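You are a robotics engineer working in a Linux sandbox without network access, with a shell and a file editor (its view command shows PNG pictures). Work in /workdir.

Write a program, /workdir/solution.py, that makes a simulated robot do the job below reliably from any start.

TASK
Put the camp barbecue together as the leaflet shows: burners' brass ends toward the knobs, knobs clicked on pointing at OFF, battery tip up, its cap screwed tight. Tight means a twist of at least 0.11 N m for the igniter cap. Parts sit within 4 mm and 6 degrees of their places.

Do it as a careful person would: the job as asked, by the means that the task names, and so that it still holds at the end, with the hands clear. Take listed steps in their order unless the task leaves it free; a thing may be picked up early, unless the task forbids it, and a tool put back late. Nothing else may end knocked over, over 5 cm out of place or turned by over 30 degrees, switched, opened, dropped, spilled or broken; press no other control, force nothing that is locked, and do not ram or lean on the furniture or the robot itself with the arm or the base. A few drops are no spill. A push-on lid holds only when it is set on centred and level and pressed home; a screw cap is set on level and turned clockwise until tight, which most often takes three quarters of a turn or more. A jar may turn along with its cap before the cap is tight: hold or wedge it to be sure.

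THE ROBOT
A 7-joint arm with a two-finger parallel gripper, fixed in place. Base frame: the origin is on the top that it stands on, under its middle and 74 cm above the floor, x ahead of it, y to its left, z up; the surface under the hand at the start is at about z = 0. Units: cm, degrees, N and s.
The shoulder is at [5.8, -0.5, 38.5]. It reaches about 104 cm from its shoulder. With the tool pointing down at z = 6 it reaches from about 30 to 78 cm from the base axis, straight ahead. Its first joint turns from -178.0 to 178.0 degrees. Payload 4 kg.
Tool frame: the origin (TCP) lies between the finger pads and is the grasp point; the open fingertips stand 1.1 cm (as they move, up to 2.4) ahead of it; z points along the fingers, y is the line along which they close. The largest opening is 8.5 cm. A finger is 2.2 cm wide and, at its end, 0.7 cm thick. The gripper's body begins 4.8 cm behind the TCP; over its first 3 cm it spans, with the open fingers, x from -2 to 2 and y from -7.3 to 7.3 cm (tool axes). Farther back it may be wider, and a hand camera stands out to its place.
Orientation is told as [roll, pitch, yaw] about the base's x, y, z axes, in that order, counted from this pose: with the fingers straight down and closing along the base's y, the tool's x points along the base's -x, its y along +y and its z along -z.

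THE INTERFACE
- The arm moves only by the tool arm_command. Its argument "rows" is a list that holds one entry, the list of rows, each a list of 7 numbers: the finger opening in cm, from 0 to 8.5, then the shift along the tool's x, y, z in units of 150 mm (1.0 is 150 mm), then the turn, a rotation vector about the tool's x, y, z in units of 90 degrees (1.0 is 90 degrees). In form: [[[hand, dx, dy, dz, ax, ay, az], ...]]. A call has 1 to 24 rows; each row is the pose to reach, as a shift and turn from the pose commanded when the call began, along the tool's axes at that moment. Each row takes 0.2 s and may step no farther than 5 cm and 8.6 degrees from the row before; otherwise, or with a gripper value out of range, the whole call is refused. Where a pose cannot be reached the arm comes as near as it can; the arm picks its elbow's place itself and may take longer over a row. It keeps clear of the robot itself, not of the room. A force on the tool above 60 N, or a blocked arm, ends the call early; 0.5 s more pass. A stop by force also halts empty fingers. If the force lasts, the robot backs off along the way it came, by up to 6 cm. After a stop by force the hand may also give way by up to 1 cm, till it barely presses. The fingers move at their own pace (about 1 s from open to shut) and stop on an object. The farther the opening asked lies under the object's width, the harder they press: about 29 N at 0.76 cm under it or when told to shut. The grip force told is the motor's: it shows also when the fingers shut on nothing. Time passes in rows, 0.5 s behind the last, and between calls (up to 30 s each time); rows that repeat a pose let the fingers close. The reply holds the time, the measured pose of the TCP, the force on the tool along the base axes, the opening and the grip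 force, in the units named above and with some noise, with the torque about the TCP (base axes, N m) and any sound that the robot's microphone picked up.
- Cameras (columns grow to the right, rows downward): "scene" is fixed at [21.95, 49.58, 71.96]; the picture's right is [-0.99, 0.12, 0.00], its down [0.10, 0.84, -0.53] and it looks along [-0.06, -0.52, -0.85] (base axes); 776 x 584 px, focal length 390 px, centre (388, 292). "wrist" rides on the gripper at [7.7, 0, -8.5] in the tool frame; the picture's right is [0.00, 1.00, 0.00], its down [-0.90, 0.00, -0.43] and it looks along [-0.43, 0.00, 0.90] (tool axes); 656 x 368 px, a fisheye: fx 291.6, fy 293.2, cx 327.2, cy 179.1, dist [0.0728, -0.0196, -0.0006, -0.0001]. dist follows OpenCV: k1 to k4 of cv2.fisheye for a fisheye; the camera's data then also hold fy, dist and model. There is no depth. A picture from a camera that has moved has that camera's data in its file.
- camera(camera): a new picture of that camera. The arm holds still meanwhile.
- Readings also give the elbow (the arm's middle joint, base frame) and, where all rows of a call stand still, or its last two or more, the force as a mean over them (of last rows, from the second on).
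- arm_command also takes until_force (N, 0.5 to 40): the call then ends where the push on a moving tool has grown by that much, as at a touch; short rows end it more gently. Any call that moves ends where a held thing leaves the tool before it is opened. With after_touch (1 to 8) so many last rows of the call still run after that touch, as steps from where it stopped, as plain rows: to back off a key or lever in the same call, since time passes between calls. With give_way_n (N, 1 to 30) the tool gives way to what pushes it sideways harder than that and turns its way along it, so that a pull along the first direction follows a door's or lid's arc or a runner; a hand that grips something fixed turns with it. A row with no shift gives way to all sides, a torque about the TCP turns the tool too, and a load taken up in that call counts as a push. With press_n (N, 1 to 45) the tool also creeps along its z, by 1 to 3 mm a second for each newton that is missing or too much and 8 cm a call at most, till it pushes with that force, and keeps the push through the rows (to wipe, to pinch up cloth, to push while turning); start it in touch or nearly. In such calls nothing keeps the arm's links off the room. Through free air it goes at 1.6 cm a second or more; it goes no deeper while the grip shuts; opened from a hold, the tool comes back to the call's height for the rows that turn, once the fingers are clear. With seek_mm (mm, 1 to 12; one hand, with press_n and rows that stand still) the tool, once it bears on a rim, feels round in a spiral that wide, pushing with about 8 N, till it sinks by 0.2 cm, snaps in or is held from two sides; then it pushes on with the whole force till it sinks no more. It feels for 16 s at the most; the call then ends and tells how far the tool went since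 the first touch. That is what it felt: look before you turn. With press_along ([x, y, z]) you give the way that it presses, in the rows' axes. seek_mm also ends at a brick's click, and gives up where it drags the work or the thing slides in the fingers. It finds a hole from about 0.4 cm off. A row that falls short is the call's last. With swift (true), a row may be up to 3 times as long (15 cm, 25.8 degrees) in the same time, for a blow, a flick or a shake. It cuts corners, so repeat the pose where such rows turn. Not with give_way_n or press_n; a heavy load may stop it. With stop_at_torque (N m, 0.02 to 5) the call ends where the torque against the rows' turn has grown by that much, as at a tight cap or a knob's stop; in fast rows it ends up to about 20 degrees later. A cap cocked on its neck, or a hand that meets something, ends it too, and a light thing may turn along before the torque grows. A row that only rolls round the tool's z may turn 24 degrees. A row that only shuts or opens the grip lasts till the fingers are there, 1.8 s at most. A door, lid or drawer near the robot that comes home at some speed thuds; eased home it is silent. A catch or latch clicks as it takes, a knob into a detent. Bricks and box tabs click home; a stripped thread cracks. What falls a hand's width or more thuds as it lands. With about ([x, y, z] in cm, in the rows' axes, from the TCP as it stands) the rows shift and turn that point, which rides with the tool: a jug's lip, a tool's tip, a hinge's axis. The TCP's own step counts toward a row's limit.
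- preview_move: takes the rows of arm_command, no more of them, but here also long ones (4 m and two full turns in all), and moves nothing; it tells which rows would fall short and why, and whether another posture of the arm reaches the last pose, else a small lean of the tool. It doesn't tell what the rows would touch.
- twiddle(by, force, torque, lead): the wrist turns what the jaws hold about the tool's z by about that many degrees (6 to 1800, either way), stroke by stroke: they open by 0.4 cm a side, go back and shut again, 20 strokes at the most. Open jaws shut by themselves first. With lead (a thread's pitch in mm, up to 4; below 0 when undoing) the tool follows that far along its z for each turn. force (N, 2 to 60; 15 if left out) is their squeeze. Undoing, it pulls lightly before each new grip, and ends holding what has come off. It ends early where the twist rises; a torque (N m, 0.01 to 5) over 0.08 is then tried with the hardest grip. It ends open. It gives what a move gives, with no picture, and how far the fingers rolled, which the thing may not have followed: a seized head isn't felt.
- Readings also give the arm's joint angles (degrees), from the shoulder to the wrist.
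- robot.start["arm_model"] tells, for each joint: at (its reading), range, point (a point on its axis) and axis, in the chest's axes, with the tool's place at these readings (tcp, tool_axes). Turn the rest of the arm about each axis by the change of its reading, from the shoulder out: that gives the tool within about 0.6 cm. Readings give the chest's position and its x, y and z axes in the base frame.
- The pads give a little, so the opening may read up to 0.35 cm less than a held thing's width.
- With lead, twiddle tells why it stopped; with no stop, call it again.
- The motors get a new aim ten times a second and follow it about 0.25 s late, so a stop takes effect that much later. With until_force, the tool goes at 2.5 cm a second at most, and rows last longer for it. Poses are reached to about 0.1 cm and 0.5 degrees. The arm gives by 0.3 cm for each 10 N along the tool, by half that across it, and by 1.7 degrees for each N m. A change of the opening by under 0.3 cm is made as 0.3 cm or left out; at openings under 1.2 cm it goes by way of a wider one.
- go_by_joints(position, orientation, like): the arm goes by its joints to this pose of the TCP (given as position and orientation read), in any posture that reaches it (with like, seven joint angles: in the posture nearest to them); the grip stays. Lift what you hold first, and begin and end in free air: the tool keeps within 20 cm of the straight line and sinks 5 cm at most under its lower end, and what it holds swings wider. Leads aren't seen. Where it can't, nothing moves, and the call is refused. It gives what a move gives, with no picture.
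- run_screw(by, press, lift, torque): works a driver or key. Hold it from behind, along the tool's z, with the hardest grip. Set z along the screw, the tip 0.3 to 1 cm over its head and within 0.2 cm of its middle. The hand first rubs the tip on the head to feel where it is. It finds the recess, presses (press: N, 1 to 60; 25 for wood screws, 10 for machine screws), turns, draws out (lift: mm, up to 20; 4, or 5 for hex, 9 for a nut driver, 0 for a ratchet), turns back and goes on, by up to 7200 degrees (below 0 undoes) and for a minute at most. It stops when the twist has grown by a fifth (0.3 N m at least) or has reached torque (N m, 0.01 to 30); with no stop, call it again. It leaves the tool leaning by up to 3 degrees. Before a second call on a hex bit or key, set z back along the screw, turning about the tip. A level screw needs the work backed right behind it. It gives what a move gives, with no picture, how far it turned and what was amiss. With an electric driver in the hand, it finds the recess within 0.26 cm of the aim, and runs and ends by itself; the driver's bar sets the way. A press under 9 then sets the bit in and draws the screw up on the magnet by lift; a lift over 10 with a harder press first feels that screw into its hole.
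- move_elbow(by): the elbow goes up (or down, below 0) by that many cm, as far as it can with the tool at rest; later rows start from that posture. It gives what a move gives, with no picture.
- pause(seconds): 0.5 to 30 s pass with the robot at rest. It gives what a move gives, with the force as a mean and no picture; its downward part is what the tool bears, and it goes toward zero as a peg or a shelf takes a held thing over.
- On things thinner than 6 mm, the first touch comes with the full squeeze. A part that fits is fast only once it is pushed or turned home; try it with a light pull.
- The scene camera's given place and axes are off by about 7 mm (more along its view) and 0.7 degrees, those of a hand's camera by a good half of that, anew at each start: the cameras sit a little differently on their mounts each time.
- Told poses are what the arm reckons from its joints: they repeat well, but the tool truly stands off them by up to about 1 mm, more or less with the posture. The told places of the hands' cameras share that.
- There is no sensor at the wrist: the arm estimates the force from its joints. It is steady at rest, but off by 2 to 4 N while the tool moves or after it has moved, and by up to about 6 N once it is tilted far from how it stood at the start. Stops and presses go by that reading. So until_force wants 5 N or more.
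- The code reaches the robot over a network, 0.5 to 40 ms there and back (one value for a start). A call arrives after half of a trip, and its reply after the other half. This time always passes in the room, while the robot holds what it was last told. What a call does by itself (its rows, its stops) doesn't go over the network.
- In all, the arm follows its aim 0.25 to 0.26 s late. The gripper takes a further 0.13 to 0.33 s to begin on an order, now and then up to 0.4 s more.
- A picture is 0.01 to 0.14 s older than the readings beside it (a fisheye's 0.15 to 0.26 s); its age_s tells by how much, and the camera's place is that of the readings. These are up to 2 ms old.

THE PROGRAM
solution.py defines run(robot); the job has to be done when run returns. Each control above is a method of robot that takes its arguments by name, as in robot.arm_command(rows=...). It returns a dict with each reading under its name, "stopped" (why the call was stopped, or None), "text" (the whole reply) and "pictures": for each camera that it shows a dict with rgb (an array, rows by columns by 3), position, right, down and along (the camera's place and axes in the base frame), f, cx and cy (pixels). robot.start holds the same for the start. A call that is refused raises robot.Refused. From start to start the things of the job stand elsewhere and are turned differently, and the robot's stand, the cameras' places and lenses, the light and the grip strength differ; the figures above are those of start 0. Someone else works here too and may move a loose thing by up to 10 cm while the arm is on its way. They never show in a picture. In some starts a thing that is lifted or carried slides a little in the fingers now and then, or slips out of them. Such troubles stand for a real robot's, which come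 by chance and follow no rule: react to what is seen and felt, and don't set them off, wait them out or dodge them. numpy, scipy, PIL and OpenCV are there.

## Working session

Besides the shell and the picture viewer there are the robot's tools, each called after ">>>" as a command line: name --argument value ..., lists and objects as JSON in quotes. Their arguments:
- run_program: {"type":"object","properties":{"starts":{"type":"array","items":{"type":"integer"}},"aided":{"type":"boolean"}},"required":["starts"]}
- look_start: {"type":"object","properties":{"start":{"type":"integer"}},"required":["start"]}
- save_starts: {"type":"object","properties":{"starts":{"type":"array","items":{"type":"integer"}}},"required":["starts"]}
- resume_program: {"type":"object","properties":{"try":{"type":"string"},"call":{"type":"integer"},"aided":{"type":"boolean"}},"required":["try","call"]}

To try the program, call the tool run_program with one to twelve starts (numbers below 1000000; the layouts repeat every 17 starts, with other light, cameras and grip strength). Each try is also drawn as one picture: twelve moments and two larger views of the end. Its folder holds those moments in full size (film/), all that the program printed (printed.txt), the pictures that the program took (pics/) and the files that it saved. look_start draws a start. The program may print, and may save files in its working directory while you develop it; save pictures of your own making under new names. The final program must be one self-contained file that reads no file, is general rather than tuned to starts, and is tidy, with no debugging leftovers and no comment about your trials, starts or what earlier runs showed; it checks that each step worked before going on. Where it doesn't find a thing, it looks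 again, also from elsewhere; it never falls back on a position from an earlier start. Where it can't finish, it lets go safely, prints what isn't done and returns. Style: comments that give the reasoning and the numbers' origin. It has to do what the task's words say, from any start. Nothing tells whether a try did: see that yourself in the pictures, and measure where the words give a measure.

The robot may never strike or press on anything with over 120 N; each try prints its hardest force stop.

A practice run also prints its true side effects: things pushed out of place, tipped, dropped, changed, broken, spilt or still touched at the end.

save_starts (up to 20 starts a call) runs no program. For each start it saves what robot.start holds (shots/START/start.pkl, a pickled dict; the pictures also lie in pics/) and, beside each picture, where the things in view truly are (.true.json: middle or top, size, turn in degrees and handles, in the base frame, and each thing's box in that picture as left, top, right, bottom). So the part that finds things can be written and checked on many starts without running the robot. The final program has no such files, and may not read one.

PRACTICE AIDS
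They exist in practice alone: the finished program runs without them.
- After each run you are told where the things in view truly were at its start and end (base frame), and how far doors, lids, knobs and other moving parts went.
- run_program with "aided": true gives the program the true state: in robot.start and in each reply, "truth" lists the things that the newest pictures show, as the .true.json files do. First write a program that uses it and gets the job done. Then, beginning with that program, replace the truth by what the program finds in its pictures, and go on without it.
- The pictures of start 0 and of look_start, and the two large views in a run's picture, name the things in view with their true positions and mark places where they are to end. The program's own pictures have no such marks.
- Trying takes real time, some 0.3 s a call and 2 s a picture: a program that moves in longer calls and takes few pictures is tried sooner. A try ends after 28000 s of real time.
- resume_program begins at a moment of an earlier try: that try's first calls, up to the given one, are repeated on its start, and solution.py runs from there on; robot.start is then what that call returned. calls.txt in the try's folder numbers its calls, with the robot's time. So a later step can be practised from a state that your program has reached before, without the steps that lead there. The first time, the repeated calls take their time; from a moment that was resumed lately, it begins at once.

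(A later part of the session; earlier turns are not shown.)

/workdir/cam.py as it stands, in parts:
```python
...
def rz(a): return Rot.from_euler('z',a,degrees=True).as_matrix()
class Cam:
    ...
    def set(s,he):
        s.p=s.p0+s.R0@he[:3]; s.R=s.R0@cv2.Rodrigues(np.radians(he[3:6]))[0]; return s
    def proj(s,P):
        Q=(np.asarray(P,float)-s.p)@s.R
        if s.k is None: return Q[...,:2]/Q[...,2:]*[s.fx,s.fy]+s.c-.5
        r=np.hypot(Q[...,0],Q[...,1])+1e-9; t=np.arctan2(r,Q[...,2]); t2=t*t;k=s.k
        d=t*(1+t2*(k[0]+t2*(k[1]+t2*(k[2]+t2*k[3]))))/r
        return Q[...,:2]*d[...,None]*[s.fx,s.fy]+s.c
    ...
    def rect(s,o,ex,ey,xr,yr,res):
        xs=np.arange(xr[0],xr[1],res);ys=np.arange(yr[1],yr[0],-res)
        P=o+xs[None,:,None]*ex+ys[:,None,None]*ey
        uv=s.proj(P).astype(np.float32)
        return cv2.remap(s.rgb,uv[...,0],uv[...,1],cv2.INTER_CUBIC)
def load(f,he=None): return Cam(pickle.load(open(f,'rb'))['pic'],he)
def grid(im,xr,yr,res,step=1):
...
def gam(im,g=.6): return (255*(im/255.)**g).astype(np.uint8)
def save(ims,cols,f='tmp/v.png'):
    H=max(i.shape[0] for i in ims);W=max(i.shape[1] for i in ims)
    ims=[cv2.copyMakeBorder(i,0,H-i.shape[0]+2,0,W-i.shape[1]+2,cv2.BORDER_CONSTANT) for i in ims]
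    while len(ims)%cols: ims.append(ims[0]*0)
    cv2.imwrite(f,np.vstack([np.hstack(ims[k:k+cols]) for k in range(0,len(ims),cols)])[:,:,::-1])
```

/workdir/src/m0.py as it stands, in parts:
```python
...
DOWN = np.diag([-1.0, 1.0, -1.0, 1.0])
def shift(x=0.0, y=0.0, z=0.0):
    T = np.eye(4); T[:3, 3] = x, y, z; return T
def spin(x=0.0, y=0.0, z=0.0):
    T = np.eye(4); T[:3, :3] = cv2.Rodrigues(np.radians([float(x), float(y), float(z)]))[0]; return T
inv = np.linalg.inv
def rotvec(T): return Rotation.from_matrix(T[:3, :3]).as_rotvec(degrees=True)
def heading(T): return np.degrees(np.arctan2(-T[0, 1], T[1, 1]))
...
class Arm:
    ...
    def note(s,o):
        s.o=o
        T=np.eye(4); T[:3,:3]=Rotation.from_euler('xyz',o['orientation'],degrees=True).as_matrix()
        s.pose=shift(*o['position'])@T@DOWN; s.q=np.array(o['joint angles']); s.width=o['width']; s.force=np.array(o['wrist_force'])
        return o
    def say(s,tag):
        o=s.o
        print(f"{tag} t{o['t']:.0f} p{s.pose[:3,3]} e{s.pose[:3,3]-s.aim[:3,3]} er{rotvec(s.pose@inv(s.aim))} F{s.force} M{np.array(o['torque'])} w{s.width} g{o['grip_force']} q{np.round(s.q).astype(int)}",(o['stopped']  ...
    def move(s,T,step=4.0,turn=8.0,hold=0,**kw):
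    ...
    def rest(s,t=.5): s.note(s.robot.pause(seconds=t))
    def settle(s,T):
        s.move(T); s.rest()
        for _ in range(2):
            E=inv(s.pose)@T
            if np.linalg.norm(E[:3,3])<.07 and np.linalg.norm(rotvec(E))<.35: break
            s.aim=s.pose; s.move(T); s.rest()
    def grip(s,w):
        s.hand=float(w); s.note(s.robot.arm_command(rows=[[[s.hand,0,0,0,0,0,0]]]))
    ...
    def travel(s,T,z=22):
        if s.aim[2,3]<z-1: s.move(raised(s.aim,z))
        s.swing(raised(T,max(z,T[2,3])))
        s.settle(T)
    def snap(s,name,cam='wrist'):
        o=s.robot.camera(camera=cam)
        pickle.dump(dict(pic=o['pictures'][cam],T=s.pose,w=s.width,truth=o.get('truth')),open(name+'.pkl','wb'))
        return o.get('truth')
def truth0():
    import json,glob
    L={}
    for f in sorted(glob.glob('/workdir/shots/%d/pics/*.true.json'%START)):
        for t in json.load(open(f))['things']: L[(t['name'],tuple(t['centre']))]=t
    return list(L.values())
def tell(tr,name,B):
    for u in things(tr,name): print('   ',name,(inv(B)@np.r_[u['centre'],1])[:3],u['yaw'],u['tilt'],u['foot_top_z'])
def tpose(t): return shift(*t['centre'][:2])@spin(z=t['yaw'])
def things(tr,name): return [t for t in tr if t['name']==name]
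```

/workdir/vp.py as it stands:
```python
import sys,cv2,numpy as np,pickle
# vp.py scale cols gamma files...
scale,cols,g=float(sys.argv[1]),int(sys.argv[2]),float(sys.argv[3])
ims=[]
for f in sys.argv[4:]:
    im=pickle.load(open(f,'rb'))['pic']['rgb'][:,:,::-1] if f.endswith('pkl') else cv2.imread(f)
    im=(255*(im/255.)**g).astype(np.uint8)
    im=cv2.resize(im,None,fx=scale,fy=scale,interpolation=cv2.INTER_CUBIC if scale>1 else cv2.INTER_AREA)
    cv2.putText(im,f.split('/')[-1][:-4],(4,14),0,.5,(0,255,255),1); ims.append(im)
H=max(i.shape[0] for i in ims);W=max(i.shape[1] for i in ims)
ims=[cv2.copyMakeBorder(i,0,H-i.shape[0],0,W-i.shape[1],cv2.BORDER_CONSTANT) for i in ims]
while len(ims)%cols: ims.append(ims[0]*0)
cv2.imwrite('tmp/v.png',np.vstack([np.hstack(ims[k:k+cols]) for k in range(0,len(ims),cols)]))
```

View /workdir/tmp/v.png

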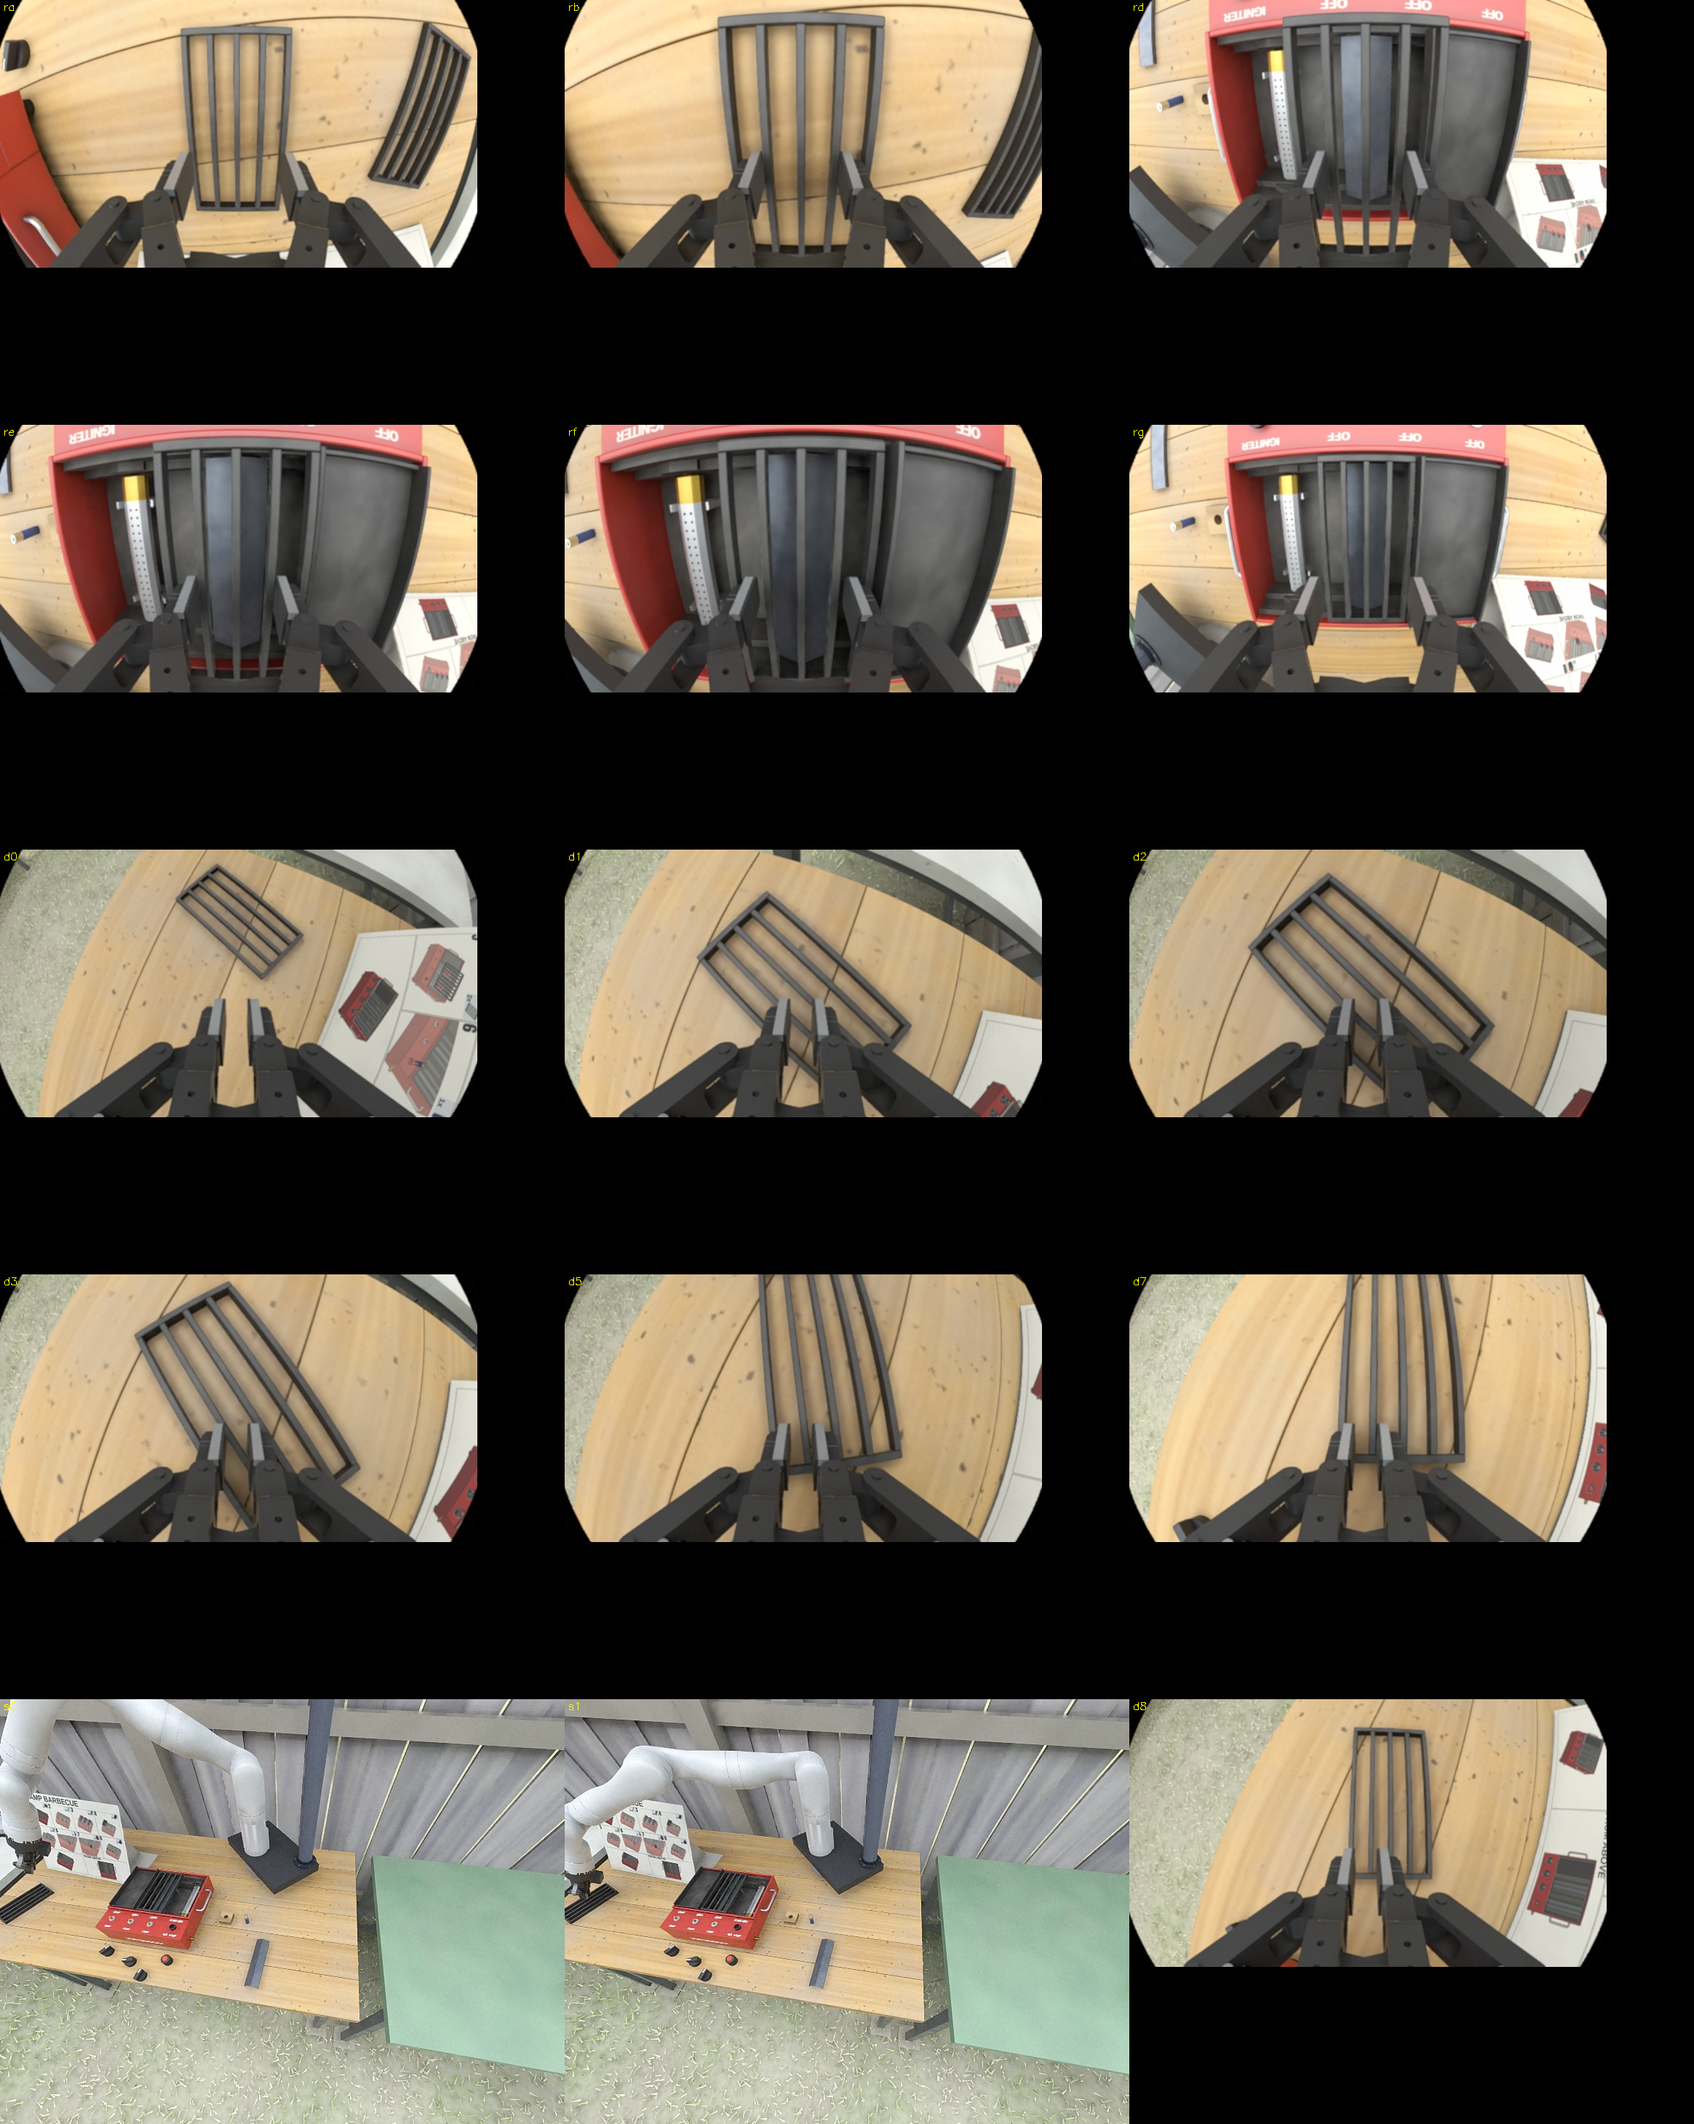

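```bash
cd /workdir && cat > c1.py <<'EOF'
from cam import *
import sys; sys.path.insert(0,'src')
from m0 import *
D=[]
for f in sorted(glob.glob('runs/009_start4/*.pkl')+glob.glob('runs/01[012]_start4/*.pkl')+glob.glob('runs/007_start4/*.pkl')):
    d=pickle.load(open(f,'rb')); p=d['pic']
    if p.get('model')!='fisheye': continue
    T=d.get('T')
    if T is None: T=np.eye(4); T[:3,:3]=d['R']; T[:3,3]=d['p']
    C=np.eye(4); C[:3,:3]=Rot.from_matrix(np.c_[p['right'],p['down'],p['along']]).as_matrix(); C[:3,3]=p['position']
    D.append((f,T,C))
def X(x): return shift(*x[:3])@spin(*x[3:6])
N=shift(7.7,0,-8.5)@spin(y=-25.5)@spin(z=90)
print(N)
def res(x):
    out=[]
    for f,T,C in D:
        E=inv(X(x[6:])@T@N@X(x[:6]))@C; out.append(np.r_[E[:3,3],rotvec(E)*.2])
    return np.concatenate(out)
r=least_squares(res,np.zeros(12),loss='soft_l1',f_scale=.02)
np.set_printoptions(precision=3,suppress=True)
print(r.x, np.median(np.abs(r.fun.reshape(-1,6)),0))
for (f,T,C),e in list(zip(D,r.fun.reshape(-1,6)))[::3]: print(f[5:],T[:3,3].round(1),round(heading(T)),e)
st=pickle.load(open('shots/4/start.pkl','rb')); print(st['chest position'],st['chest axes']); print(p['position'],p['right'])
EOF
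python c1.py
```

```text
[[ 0.   -0.9  -0.43  7.7 ]
 [ 1.    0.    0.    0.  ]
 [ 0.   -0.43  0.9  -8.5 ]
 [ 0.    0.    0.    1.  ]]
[-0.    -0.     0.036  0.045 -0.026 -0.021 -0.126  0.045  0.053  0.028 -0.029 -0.001] [0.009 0.011 0.011 0.006 0.004 0.005]
007_start4/b00.pkl [50.8 -0.  19.5] -135 [ 0.004 -0.019 -0.036  0.006  0.     0.01 ]
007_start4/b03.pkl [50.7 11.6 19.5] 135 [ 0.007 -0.001  0.033 -0.023 -0.012 -0.003]
007_start4/b06.pkl [62.4 11.6 19.5] 45 [ 0.001  0.013 -0.007 -0.016  0.009 -0.002]
007_start4/b09.pkl [41.5 -3.8 17.7] -135 [ 0.001  0.006  0.001  0.011 -0.004 -0.003]
007_start4/cap16.pkl [53.5 19.8 11.1] 180 [ 0.028 -0.004 -0.018  0.009 -0.006 -0.011]
007_start4/guard20.pkl [20.4 44.1  8.4] -132 [-0.009  0.004 -0.008 -0.001 -0.006  0.004]
007_start4/knob12.pkl [63.3 12.3 10.9] -109 [ 0.036 -0.007  0.007  0.004 -0.003 -0.001]
007_start4/plate23.pkl [68.6 -2.7 12.3] 135 [-0.025 -0.012  0.017 -0.019 -0.004  0.001]
007_start4/plate26.pkl [70.2 -9.  13.7] 45 [-0.003 -0.005 -0.02  -0.025  0.012  0.   ]
007_start4/tube19.pkl [31.9 31.5  7.9] 131 [ 0.009 -0.018 -0.031 -0.018  0.002 -0.003]
009_start4/t0c.pkl [34.1 33.2  8.7] -128 [-0.011 -0.03  -0.023  0.023  0.002 -0.008]
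009_start4/t0f.pkl [44.5 -0.8  7.3] -135 [-0.    -0.014 -0.002 -0.002  0.004 -0.003]
009_start4/t1b.pkl [35.7 27.2  2.6] -139 [-0.011  0.004  0.028 -0.003 -0.006 -0.011]
009_start4/t1e.pkl [50.7 -6.9  8.6] -135 [ 0.006 -0.01  -0.005  0.007 -0.001  0.009]
009_start4/t2a.pkl [43.7 26.8  8.7] -134 [-0.022  0.013  0.036  0.007  0.005  0.004]
009_start4/t2d.pkl [38.3  5.4 17. ] -135 [ 0.014 -0.001 -0.024  0.003 -0.009 -0.01 ]
009_start4/t2g.pkl [38.4  5.4 17. ] -135 [-0.019  0.02   0.013 -0.001  0.01  -0.001]
010_start4/g0c.pkl [ 7.7 51.7  8.4] -116 [-0.005  0.011 -0.012  0.016  0.007  0.01 ]
010_start4/g0f.pkl [44.6 -0.7  9.3] -135 [-0.006  0.024 -0.002  0.012  0.003 -0.001]
010_start4/g1b.pkl [20.8 44.5  2.4] -132 [-0.019 -0.037  0.032 -0.001  0.002 -0.004]
010_start4/g1e.pkl [50.8 -6.9 11. ] -135 [ 0.017  0.002 -0.01   0.009  0.001  0.001]
010_start4/g2a.pkl [29.8 37.5  8.4] -136 [-0.008 -0.024  0.013  0.002  0.004 -0.01 ]
010_start4/g2d.pkl [38.4  5.4 16.9] -135 [ 0.004  0.01   0.015  0.01  -0.006  0.001]
010_start4/g2g.pkl [38.2  5.5 20.1] -135 [ 0.004 -0.013 -0.01  -0.005 -0.001  0.002]
010_start4/pc.pkl [75.5 -9.7  9.7] -135 [ 0.001  0.012  0.001 -0.001  0.004  0.006]
010_start4/pf.pkl [ 53.9 -10.   12.8] -135 [ 0.009 -0.006 -0.009 -0.006  0.013 -0.003]
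011_start4/p1.pkl [75.5 -9.7  3.7] -135 [ 0.026 -0.012  0.    -0.001 -0.009 -0.   ]
011_start4/p4.pkl [75.5 -9.7  5.7] -135 [ 0.011  0.012  0.012 -0.004  0.002  0.011]
011_start4/p7.pkl [ 53.9 -10.2  16.6] -135 [-0.031 -0.045 -0.017 -0.004 -0.001  0.013]
012_start4/d0.pkl [ 76.5 -30.4  16.6] 157 [-0.004  0.021 -0.023 -0.011 -0.009  0.003]
012_start4/d3.pkl [ 84.  -30.4   3.1] 157 [ 0.009  0.025  0.01  -0.011 -0.014  0.007]
012_start4/d6.pkl [ 73.7 -15.8   3.3] 157 [ 0.004  0.011  0.017 -0.006 -0.003  0.008]
012_start4/ra.pkl [ 76.  -20.9   8.5] -143 [ 0.005 -0.017  0.002  0.006  0.     0.012]
012_start4/rd.pkl [44.4 -0.9 17. ] -135 [ 0.013 -0.042  0.008  0.002  0.009  0.006]
012_start4/rg.pkl [44.4 -0.9 20. ] -135 [-0.007 -0.023  0.007 -0.007 -0.009 -0.004]
[0.02, -0.0, 38.49] [[1.0, 0.0, 0.0], [0.0, 1.0, 0.0], [0.0, 0.0, 1.0]]
[39.73 64.63 71.23] [-0.813  0.583  0.   ]
```

```bash
cd /workdir && cat > c2.py <<'EOF'
from cam import *
import sys; sys.path.insert(0,'src')
from m0 import shift,spin,inv
N=shift(7.7,0,-8.5)@spin(y=-25.5)@spin(z=90)
def load2(f,he=None):
    d=pickle.load(open(f,'rb')); T=d.get('T')
    if T is None: T=np.eye(4); T[:3,:3]=d['R']; T[:3,3]=d['p']
    c=Cam(d['pic']); C=T@N; c.p0=C[:3,3]; c.R0=C[:3,:3]; c.set(np.zeros(6) if he is None else he); c.T=T; c.f=f
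    return c
if __name__=='__main__':
  cs=[load2(f) for f in sorted(glob.glob('runs/007_start4/*.pkl')+glob.glob('runs/01[01]_start4/p[abc0-6].pkl'))]
  B=rz(135);c=np.array([47.1,1.8,0])+B@[0,3.6,0]
  obs=[]
  nom=np.array([[-10.5,-13.1,9.9],[-4,-13.1,9.9],[2.5,-13.1,9.9]])
  he0=np.load('tmp/he4.npy')[:6]
  for i,cm in enumerate(cs):
    cm.set(he0)
    for j,n in enumerate(nom):
        P=c+B@n; uv=cm.proj(P)
        if not(40<uv[0]<616 and 15<uv[1]<205) or cm.p[2]<17: continue
        for it in range(3):
            an=np.linspace(0,2*np.pi,48,endpoint=False); rr=np.arange(.5,1.5,.02)
            Q=P+np.stack([np.cos(an),np.sin(an),0*an],1)[:,None]*rr[None,:,None]
            m=cm.proj(Q).astype(np.float32); pr=cv2.remap(cm.rgb[...,2].astype(np.float32),m[...,0],m[...,1],cv2.INTER_CUBIC)
            gr=-np.gradient(cv2.GaussianBlur(pr,(11,1),2.5),axis=1); k=gr.argmax(1)
            E=Q[np.arange(48),k,:2]
            r=least_squares(lambda x:np.linalg.norm(E-x[:2],axis=1)-x[2],[*P[:2],1],loss='cauchy',f_scale=.02)
            P=np.r_[r.x[:2],P[2]]
        ok=(np.abs(r.fun)<.04).mean()
        if ok>.6: obs.append((i,j,cm.proj(P),r.x[2]/(cm.p[2]-P[2])))
  def res(x):
    for cm in cs: cm.set(x[:6])
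    return np.concatenate([cs[i].proj(c+B@x[6+3*j:9+3*j])-uv for i,j,uv,_ in obs]+[x[:6]*.02])
  r=least_squares(res,np.r_[np.zeros(6),nom.ravel()],loss='soft_l1',f_scale=.5)
  print(len(obs),r.x[:6],r.x[6:].reshape(3,3),np.std(r.fun))
  print(np.sqrt(np.diag(np.linalg.inv(r.jac.T@r.jac)))*.3)
  np.save('tmp/he4b.npy',r.x)
  ims=[]
  for cm in cs:
    for X in (10.15,2.5):
        uv=cm.proj(c+B@[X,-13.1,10.5])
        if 30<uv[0]<626 and 20<uv[1]<215 and cm.p[2]>17 and X>5:
            ims.append(grid(gam(cm.rect(c+[0,0,10.9],B[:,0],B[:,1],(X-2.5,X+2.5),(-15.6,-10.6),.016),.5),(X-2.5,X+2.5),(-15.6,-10.6),.016)); print(cm.f,B.T@(cm.p-c))
  save(ims,5)
EOF
python c2.py
```

```text
32 [ 0.15  0.31 -0.5   0.03 -0.13 -0.12] [[-10.46 -13.12   9.85]
 [ -3.96 -13.13   9.85]
 [  2.54 -13.13   9.87]] 0.1748415811273713
[0.03 0.02 0.01 0.06 0.06 0.03 0.01 0.01 0.02 0.01 0.01 0.01 0.01 0.01 0.02]
runs/007_start4/b00.pkl [-4.02 -7.96 30.94]
runs/007_start4/b01.pkl [ -3.98 -17.24  31.19]
runs/007_start4/b02.pkl [ -3.89 -27.18  26.28]
runs/007_start4/b05.pkl [-18.   -12.91  26.24]
runs/007_start4/b06.pkl [ -3.75 -18.17  30.98]
runs/007_start4/b07.pkl [-3.55 -9.08 31.21]
runs/007_start4/b08.pkl [-3.77  1.03 26.21]
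runs/007_start4/knob11.pkl [ -3.72 -23.51  20.68]
```

View /workdir/tmp/v.png

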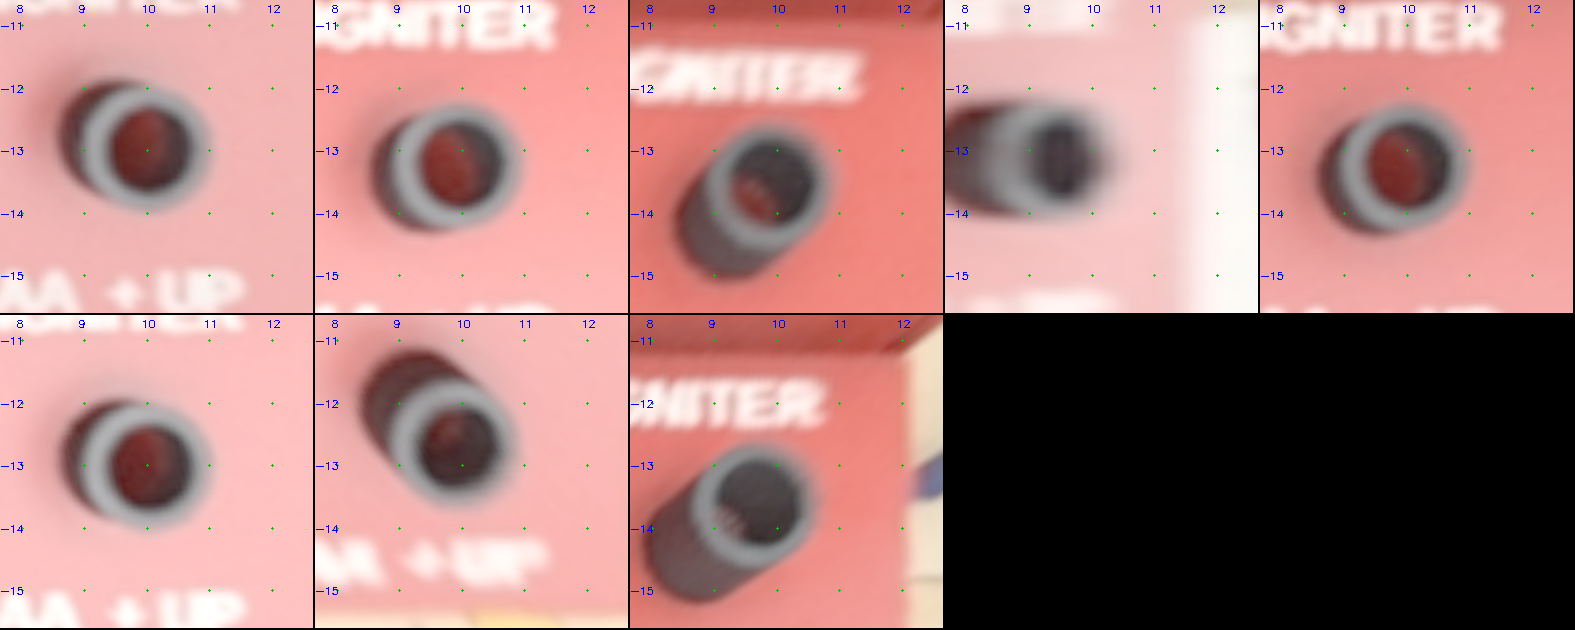

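```bash
cd /workdir/src && tail -1 ../runs/012_start4/calls.txt; cat > e5.py <<'EOF'
START=4
def run(robot):
    a=Arm(robot); tr=truth0()
    B=tpose(things(tr,'camp barbecue')[0])@shift(y=3.6)
    H=spin(z=90)@DOWN
    W=B@shift(10.42,-13.1,10.4)
    a.grip(3.5)
    a.travel(W@shift(y=5,z=5)@H); a.snap('w0'); a.settle(W@shift(y=1,z=5)@H); a.snap('w1')
    a.settle(W@shift(z=5)@spin(z=-90)@H@shift(x=-5)); a.snap('w2')
    name='igniter battery'
    P=shift(*things(tr,name)[0]['centre'][:2])@spin(z=135)
    G=shift(z=5.4)@H
    a.travel(shift(z=6)@P@G@shift(x=-3)); a.snap('b0'); a.settle(shift(z=3.5)@P@G); a.snap('b1')
    a.move(P@G,step=1,until_force=6); a.rest(); a.snap('b2'); a.grip(0); a.say('shut'); a.snap('b3')
    a.travel(W@shift(z=.8)@G); tell(a.snap('b4'),name,B)
    a.move(W@shift(z=-3.2)@G,step=.2,until_force=6); a.rest(); a.say('in'); tell(a.snap('b5'),name,B)
    a.grip(2.4); a.move(shift(z=6)@a.aim); a.rest(); tell(a.snap('b6'),name,B)
EOF
cat m0.py e5.py > ../solution.py
```

```text
253 281.7 s camera
```

>>> resume_program --try "012_start4" --call 253 --aided true

```text
start 4: the program ran to its end; ended at 329 s after 44 calls; force stops 0; side effects: none; picture: runs/013_start4/film.png
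truly, at the start (base frame, cm): camp barbecue middle [47.1, 1.8, 5.5], turned 135.0 degrees; burner tube middle [43.7, 26.8, 0.8], turned 136.0 degrees; burner tube middle [35.7, 27.2, 0.8], turned 131.0 degrees; burner tube middle [34.1, 33.3, 0.8], turned 142.0 degrees; flame guard middle [29.8, 37.5, 1.1], turned 134.0 degrees; flame guard middle [20.8, 44.5, 1.1], turned 138.0 degrees; flame guard middle [7.7, 51.7, 1.1], turned -26.0 degrees; griddle plate middle [72.5, -6.7, 1.1], turned 135.0 degrees; grill grate middle [76.2, -20.8, 0.6], turned -53.0 degrees; grill grate middle [90.3, -36.3, 0.6], turned -67.0 degrees; igniter battery middle [24.5, 22.0, 2.5], turned -56.0 degrees; gas knob middle [68.6, 4.8, 1.4], turned 102.0 degrees; gas knob middle [63.5, 12.9, 1.4], turned -119.0 degrees; gas knob middle [62.2, 19.7, 1.4], turned 128.0 degrees; igniter cap middle [53.5, 19.8, 1.5], turned -70.0 degrees; battery block middle [30.1, 16.6, 1.1], turned 135.0 degrees
truly, at the end (base frame, cm): camp barbecue middle [47.1, 1.8, 5.5], turned 135.0 degrees; burner tube middle [38.1, 5.6, 5.2], turned 135.0 degrees; flame guard middle [29.8, 37.5, 1.1], turned 134.0 degrees; flame guard middle [44.5, -0.7, 7.7], turned -45.0 degrees; griddle plate middle [50.9, -7.3, 10.3], turned 135.0 degrees; grill grate middle [44.6, -0.8, 9.8], turned -45.0 degrees; grill grate middle [76.9, -16.7, 0.6], turned -114.0 degrees; igniter battery middle [46.5, 15.9, 9.3], turned -64.0 degrees; gas knob middle [68.6, 4.8, 1.4], turned 102.0 degrees; gas knob middle [63.5, 12.9, 1.4], turned -119.0 degrees; gas knob middle [62.2, 19.7, 1.4], turned 128.0 degrees; igniter cap middle [53.5, 19.8, 1.5], turned -70.0 degrees; battery block middle [30.1, 16.6, 1.1], turned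 135.0 degrees
shut t314 p[24.48 22.01  5.42] e[-0.02  0.01  0.02] er[-0.07 -0.07 -0.1 ] F[0.9 0.1 0.9] M[-0.04 -0.02  0.  ] w1.36 g41.7 q[ 50  46   0 137   0  -3  -5]  
    igniter battery [ 10.39 -13.15  13.7 ] -56.0 0 [11.2, 16.2]
in t326 p[46.48 15.89 12.81] e[0.03 0.   0.21] er[-0.07 -0.07  0.  ] F[-0.6 -0.1  5. ] M[-0.06  0.01  0.08] w1.36 g41.1 q[ 21  40  -1 108   1  31  23]  
    igniter battery [ 10.39 -13.15   9.9 ] -56.0 0 [7.4, 12.4]
    igniter battery [ 10.39 -13.15   9.3 ] -64.0 0 [6.8, 11.8]
```

```bash
cd /workdir && python vp.py 1 3 0.8 runs/013_start4/w{0,1,2}.pkl runs/013_start4/b{0,1,3,4,5,6}.pkl
```

```text
(no output)
```

View /workdir/tmp/v.png

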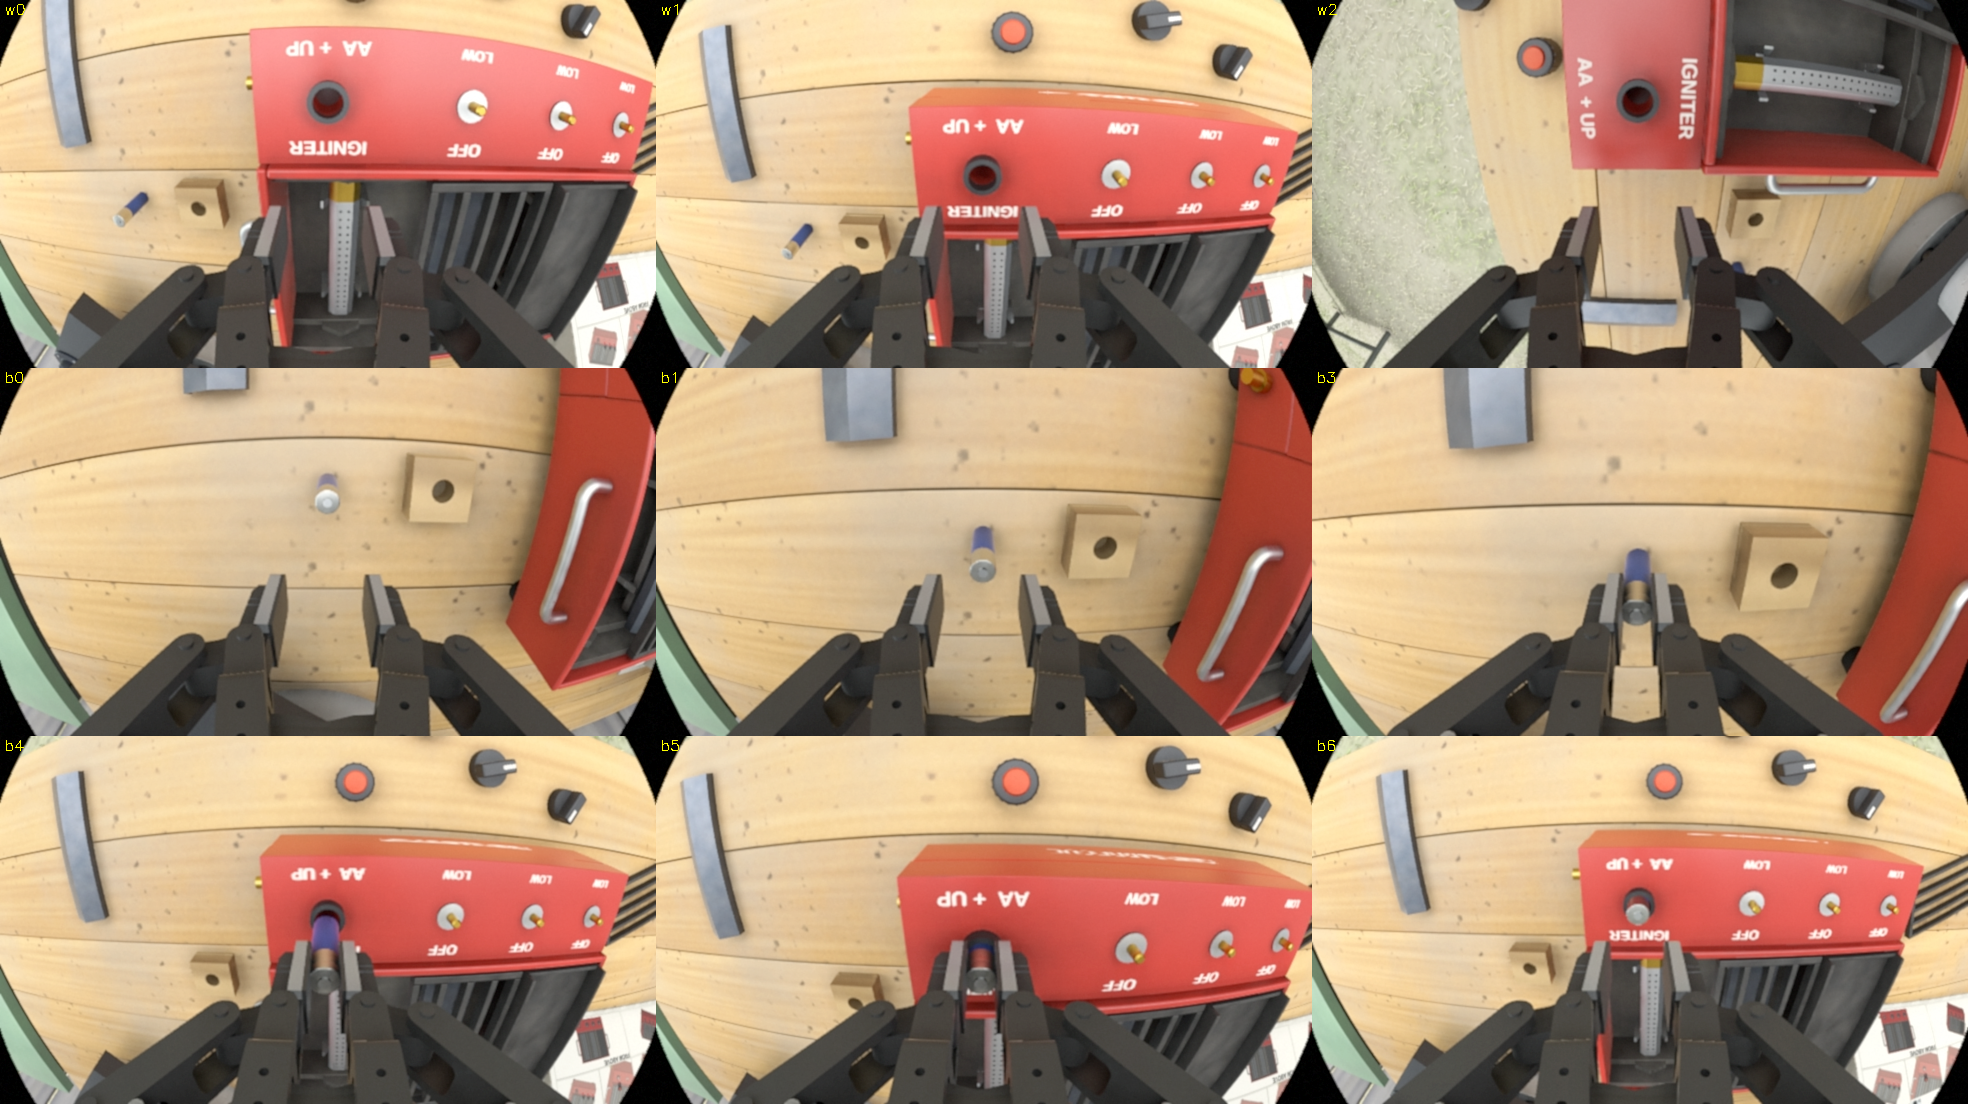

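```bash
cd /workdir/src && tail -1 ../runs/013_start4/calls.txt; cat > e6.py <<'EOF'
START=4
def run(robot):
    a=Arm(robot); tr=truth0()
    B=tpose(things(tr,'camp barbecue')[0])@shift(y=3.6)
    H=spin(z=90)@DOWN
    W=B@shift(10.4,-13.1,10.4)
    a.grip(4.6)
    name='igniter cap'
    P=shift(*things(tr,name)[0]['centre'][:2])@spin(z=135)
    G=shift(z=2.35+.9)@H
    a.travel(shift(z=10)@P@G); a.snap('c0'); a.settle(shift(z=3.5)@P@G); a.snap('c1')
    a.move(P@G,step=1,until_force=6); a.rest(); a.say('down'); a.grip(0); a.say('shut'); a.snap('c2')
    a.move(shift(z=14)@P@G)
    a.settle(W@shift(z=2)@G); tell(a.snap('c3'),name,B)
    a.move(W@shift(z=-1.5)@G,step=.2,until_force=6); a.rest(); a.say('on'); tell(a.snap('c4'),name,B)
    for i in range(4):
        a.note(robot.twiddle(by=180,force=20,torque=.15,lead=2)); a.aim=a.pose; a.say('tw'); print(a.o['text'].split('\n')[0:2], a.o['stopped']); tell(a.snap(f'c{5+i}'),name,B)
        if a.o['stopped']: break
EOF
cat m0.py e6.py > ../solution.py
```

```text
297 329.4 s camera
```

>>> resume_program --try "013_start4" --call 297 --aided true

```text
start 4: the program ran to its end; ended at 418 s after 29 calls; force stops 0; side effects: none; picture: runs/014_start4/film.png
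truly, at the start (base frame, cm): camp barbecue middle [47.1, 1.8, 5.5], turned 135.0 degrees; burner tube middle [43.7, 26.8, 0.8], turned 136.0 degrees; burner tube middle [35.7, 27.2, 0.8], turned 131.0 degrees; burner tube middle [34.1, 33.3, 0.8], turned 142.0 degrees; flame guard middle [29.8, 37.5, 1.1], turned 134.0 degrees; flame guard middle [20.8, 44.5, 1.1], turned 138.0 degrees; flame guard middle [7.7, 51.7, 1.1], turned -26.0 degrees; griddle plate middle [72.5, -6.7, 1.1], turned 135.0 degrees; grill grate middle [76.2, -20.8, 0.6], turned -53.0 degrees; grill grate middle [90.3, -36.3, 0.6], turned -67.0 degrees; igniter battery middle [24.5, 22.0, 2.5], turned -56.0 degrees; gas knob middle [68.6, 4.8, 1.4], turned 102.0 degrees; gas knob middle [63.5, 12.9, 1.4], turned -119.0 degrees; gas knob middle [62.2, 19.7, 1.4], turned 128.0 degrees; igniter cap middle [53.5, 19.8, 1.5], turned -70.0 degrees; battery block middle [30.1, 16.6, 1.1], turned 135.0 degrees
truly, at the end (base frame, cm): camp barbecue middle [47.1, 1.8, 5.5], turned 135.0 degrees; burner tube middle [38.1, 5.6, 5.2], turned 135.0 degrees; burner tube middle [51.0, -7.1, 5.2], turned 135.0 degrees; flame guard middle [29.8, 37.5, 1.1], turned 134.0 degrees; flame guard middle [50.9, -7.1, 7.7], turned 135.0 degrees; flame guard middle [44.5, -0.7, 7.7], turned -45.0 degrees; griddle plate middle [50.9, -7.3, 10.3], turned 135.0 degrees; grill grate middle [44.6, -0.8, 9.8], turned -45.0 degrees; grill grate middle [76.9, -16.7, 0.6], turned -114.0 degrees; gas knob middle [68.6, 4.8, 1.4], turned 102.0 degrees; gas knob middle [63.5, 12.9, 1.4], turned -119.0 degrees; gas knob middle [62.2, 19.7, 1.4], turned 128.0 degrees; igniter cap middle [46.5, 15.8, 11.4], turned -67.0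 degrees; battery block middle [30.1, 16.6, 1.1], turned 135.0 degrees
down t341 p[53.51 19.78  3.28] e[ 0.01 -0.02  0.03] er[-0.07 -0.07 -0.1 ] F[ 0.5 -0.2  0.7] M[ 0.01 -0.12 -0.01] w4.64 g0.0 q[22 57 -1 92  2 31 21]  
shut t342 p[53.51 19.78  3.28] e[ 0.01 -0.02  0.03] er[-0.07 -0.07 -0.1 ] F[ 0.4 -0.4  0.7] M[ 0.03 -0.1  -0.02] w2.96 g42.0 q[22 57 -1 92  2 31 21]  
    igniter cap [ 10.47 -13.22  13.9 ] -70.0 0 [12.4, 15.4]
  stop t349 p[46.48 15.83 13.54] e[ 0.02 -0.04  1.39] er[ 0.   0.  -0.1] F[ 1.1 -0.6  0.7] M[ 0.01 -0.01 -0.01] w2.96 g41.1 q[ 20  39  -1 108   2  32  22] stopped in row 12: the force on the tool changed by as much as was ask 
on t350 p[46.48 15.83 13.54] e[0. 0. 0.] er[0. 0. 0.] F[ 1.  -0.8  0.4] M[ 0.06  0.01 -0.03] w2.96 g42.0 q[ 20  39  -1 108   2  32  22]  
    igniter cap [ 10.32 -13.08  11.8 ] -70.0 0 [10.3, 13.3]
tw t360 p[46.53 15.88 13.46] e[0. 0. 0.] er[-0. -0.  0.] F[ 0.6  1.  -0.8] M[-0.34 -0.04 -0.07] w4.48 g0.0 q[  48   45   41  110  -44   42 -117]  [('fingers rolled', 180.0), ('strokes', 2)]
['t: 359.6', 'position: [46.53, 15.88, 13.46]'] None
    igniter cap [ 10.32 -13.08  11.7 ] 112.0 0 [10.2, 13.2]
tw t379 p[46.46 15.81 13.4 ] e[0. 0. 0.] er[ 0. -0. -0.] F[ 1.3 -0.3 -1.5] M[-0.19  0.24  0.11] w4.45 g0.0 q[  48   45   40  110  -43   41 -117]  [('fingers rolled', 180.0), ('strokes', 2)]
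['t: 379.2', 'position: [46.46, 15.81, 13.4]'] None
    igniter cap [ 10.32 -13.08  11.6 ] -67.0 0 [10.1, 13.1]
tw t399 p[46.5  15.85 13.33] e[0. 0. 0.] er[-0. -0.  0.] F[1.8 0.1 0.3] M[-0.1   0.16  0.04] w4.45 g0.0 q[  48   45   40  110  -43   41 -118]  [('fingers rolled', 180.0), ('strokes', 2)]
['t: 398.9', 'position: [46.5, 15.85, 13.33]'] None
    igniter cap [ 10.32 -13.08  11.5 ] 113.0 0 [10.0, 13.0]
tw t418 p[46.55 15.87 13.19] e[0. 0. 0.] er[-0.  0.  0.] F[ 1.6  1.2 -1.3] M[-0.31  0.12 -0.07] w4.45 g0.0 q[  47   45   39  110  -43   40 -118]  [('fingers rolled', 180.0), ('strokes', 2)]
['t: 418.0', 'position: [46.55, 15.87, 13.19]'] None
    igniter cap [ 10.32 -13.08  11.4 ] -67.0 0 [9.9, 12.9]
```

```bash
cd /workdir/src && tail -1 ../runs/014_start4/calls.txt; cat > e7.py <<'EOF'
START=4
def run(robot):
    a=Arm(robot); tr=truth0()
    B=tpose(things(tr,'camp barbecue')[0])@shift(y=3.6)
    name='igniter cap'
    for i in range(4):
        a.note(robot.twiddle(by=180,force=20,torque=.15,lead=2)); a.aim=a.pose; a.say('tw'); tell(a.snap(f'c{5+i}'),name,B)
        if a.o['stopped'] or a.o['fingers rolled']<170: break
    print(a.o['text'])
EOF
cat m0.py e7.py > ../solution.py
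```

```text
326 418.0 s camera
```

>>> resume_program --try "014_start4" --call 326 --aided true

```text
start 4: the program ran to its end; ended at 465 s after 5 calls; force stops 0; side effects: none; picture: runs/015_start4/film.png
truly, at the start (base frame, cm): camp barbecue middle [47.1, 1.8, 5.5], turned 135.0 degrees; burner tube middle [43.7, 26.8, 0.8], turned 136.0 degrees; burner tube middle [35.7, 27.2, 0.8], turned 131.0 degrees; burner tube middle [34.1, 33.3, 0.8], turned 142.0 degrees; flame guard middle [29.8, 37.5, 1.1], turned 134.0 degrees; flame guard middle [20.8, 44.5, 1.1], turned 138.0 degrees; flame guard middle [7.7, 51.7, 1.1], turned -26.0 degrees; griddle plate middle [72.5, -6.7, 1.1], turned 135.0 degrees; grill grate middle [76.2, -20.8, 0.6], turned -53.0 degrees; grill grate middle [90.3, -36.3, 0.6], turned -67.0 degrees; igniter battery middle [24.5, 22.0, 2.5], turned -56.0 degrees; gas knob middle [68.6, 4.8, 1.4], turned 102.0 degrees; gas knob middle [63.5, 12.9, 1.4], turned -119.0 degrees; gas knob middle [62.2, 19.7, 1.4], turned 128.0 degrees; igniter cap middle [53.5, 19.8, 1.5], turned -70.0 degrees; battery block middle [30.1, 16.6, 1.1], turned 135.0 degrees
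truly, at the end (base frame, cm): camp barbecue middle [47.1, 1.8, 5.5], turned 135.0 degrees; burner tube middle [38.1, 5.6, 5.2], turned 135.0 degrees; flame guard middle [29.8, 37.5, 1.1], turned 134.0 degrees; flame guard middle [44.5, -0.7, 7.7], turned -45.0 degrees; griddle plate middle [50.9, -7.3, 10.3], turned 135.0 degrees; grill grate middle [44.6, -0.8, 9.8], turned -45.0 degrees; grill grate middle [76.9, -16.7, 0.6], turned -114.0 degrees; gas knob middle [68.6, 4.8, 1.4], turned 102.0 degrees; gas knob middle [63.5, 12.9, 1.4], turned -119.0 degrees; gas knob middle [62.2, 19.7, 1.4], turned 128.0 degrees; igniter cap middle [46.5, 15.8, 11.2], turned -63.0 degrees; battery block middle [30.1, 16.6, 1.1], turned 135.0 degrees
tw t438 p[46.49 15.88 13.1 ] e[0. 0. 0.] er[-0. -0.  0.] F[ 0.4  0.2 -1.2] M[-0.17 -0.11 -0.03] w4.45 g0.1 q[  48   45   39  110  -43   40 -118]  [('fingers rolled', 180.0), ('strokes', 2)]
    igniter cap [ 10.32 -13.08  11.3 ] 114.0 0 [9.8, 12.8]
tw t465 p[46.49 15.88 13.01] e[0. 0. 0.] er[ 0. -0. -0.] F[ 0.8 -1.2 -1.1] M[ 0.14  0.   -0.2 ] w4.45 g0.0 q[ 37  41  23 110 -26  34 -72] the twist at the wrist rose to the torque asked for [('fingers rolled', 144.0), ('strokes', 3)]
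    igniter cap [ 10.32 -13.08  11.2 ] -63.0 0 [9.7, 12.7]
t: 465.4
position: [46.49, 15.88, 13.01]
orientation: [-0.4, 0.4, 105.5]
wrist_force: [0.8, -1.2, -1.1]
mean force: [0.71, -1.02, -1.2]
torque: [0.14, 0.0, -0.2]
width: 4.45
grip_force: 0.0
joint angles: [37.2, 41.2, 23.0, 109.5, -26.5, 34.1, -71.6]
elbow: [28.6, 16.41, 70.0]
chest position: [0.02, -0.0, 38.49]
chest axes: [[1.0, 0.0, 0.0], [0.0, 1.0, 0.0], [0.0, 0.0, 1.0]]
fingers rolled: 144.0
strokes: 3
stopped: the twist at the wrist rose to the torque asked for
```

```bash
cd /workdir/src && tail -1 ../runs/015_start4/calls.txt; cat > e8.py <<'EOF'
START=4
def run(robot):
    a=Arm(robot); tr=truth0()
    B=tpose(things(tr,'camp barbecue')[0])@shift(y=3.6)
    name='igniter cap'
    def mz():
        v=[]
        for i in range(12): a.rest(); v.append(a.o['torque'][2])
        return round(np.mean(v),3),round(np.std(v),3)
    print('free',mz()); a.grip(0); print('shut',mz())
    for i in range(16):
        a.move(a.aim@spin(z=1 if i<4 else 4),turn=2)
        snd=[(k,v) for k,v in a.o.items() if 'sound' in k or 'hear' in k]
        m=mz(); t=things(robot.camera(camera='wrist')['truth'],name)[0]
        print(round(heading(a.pose),1),m,t['yaw'],t['centre'][2],snd)
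EOF
cat m0.py e8.py > ../solution.py
```

```text
331 465.4 s camera
```

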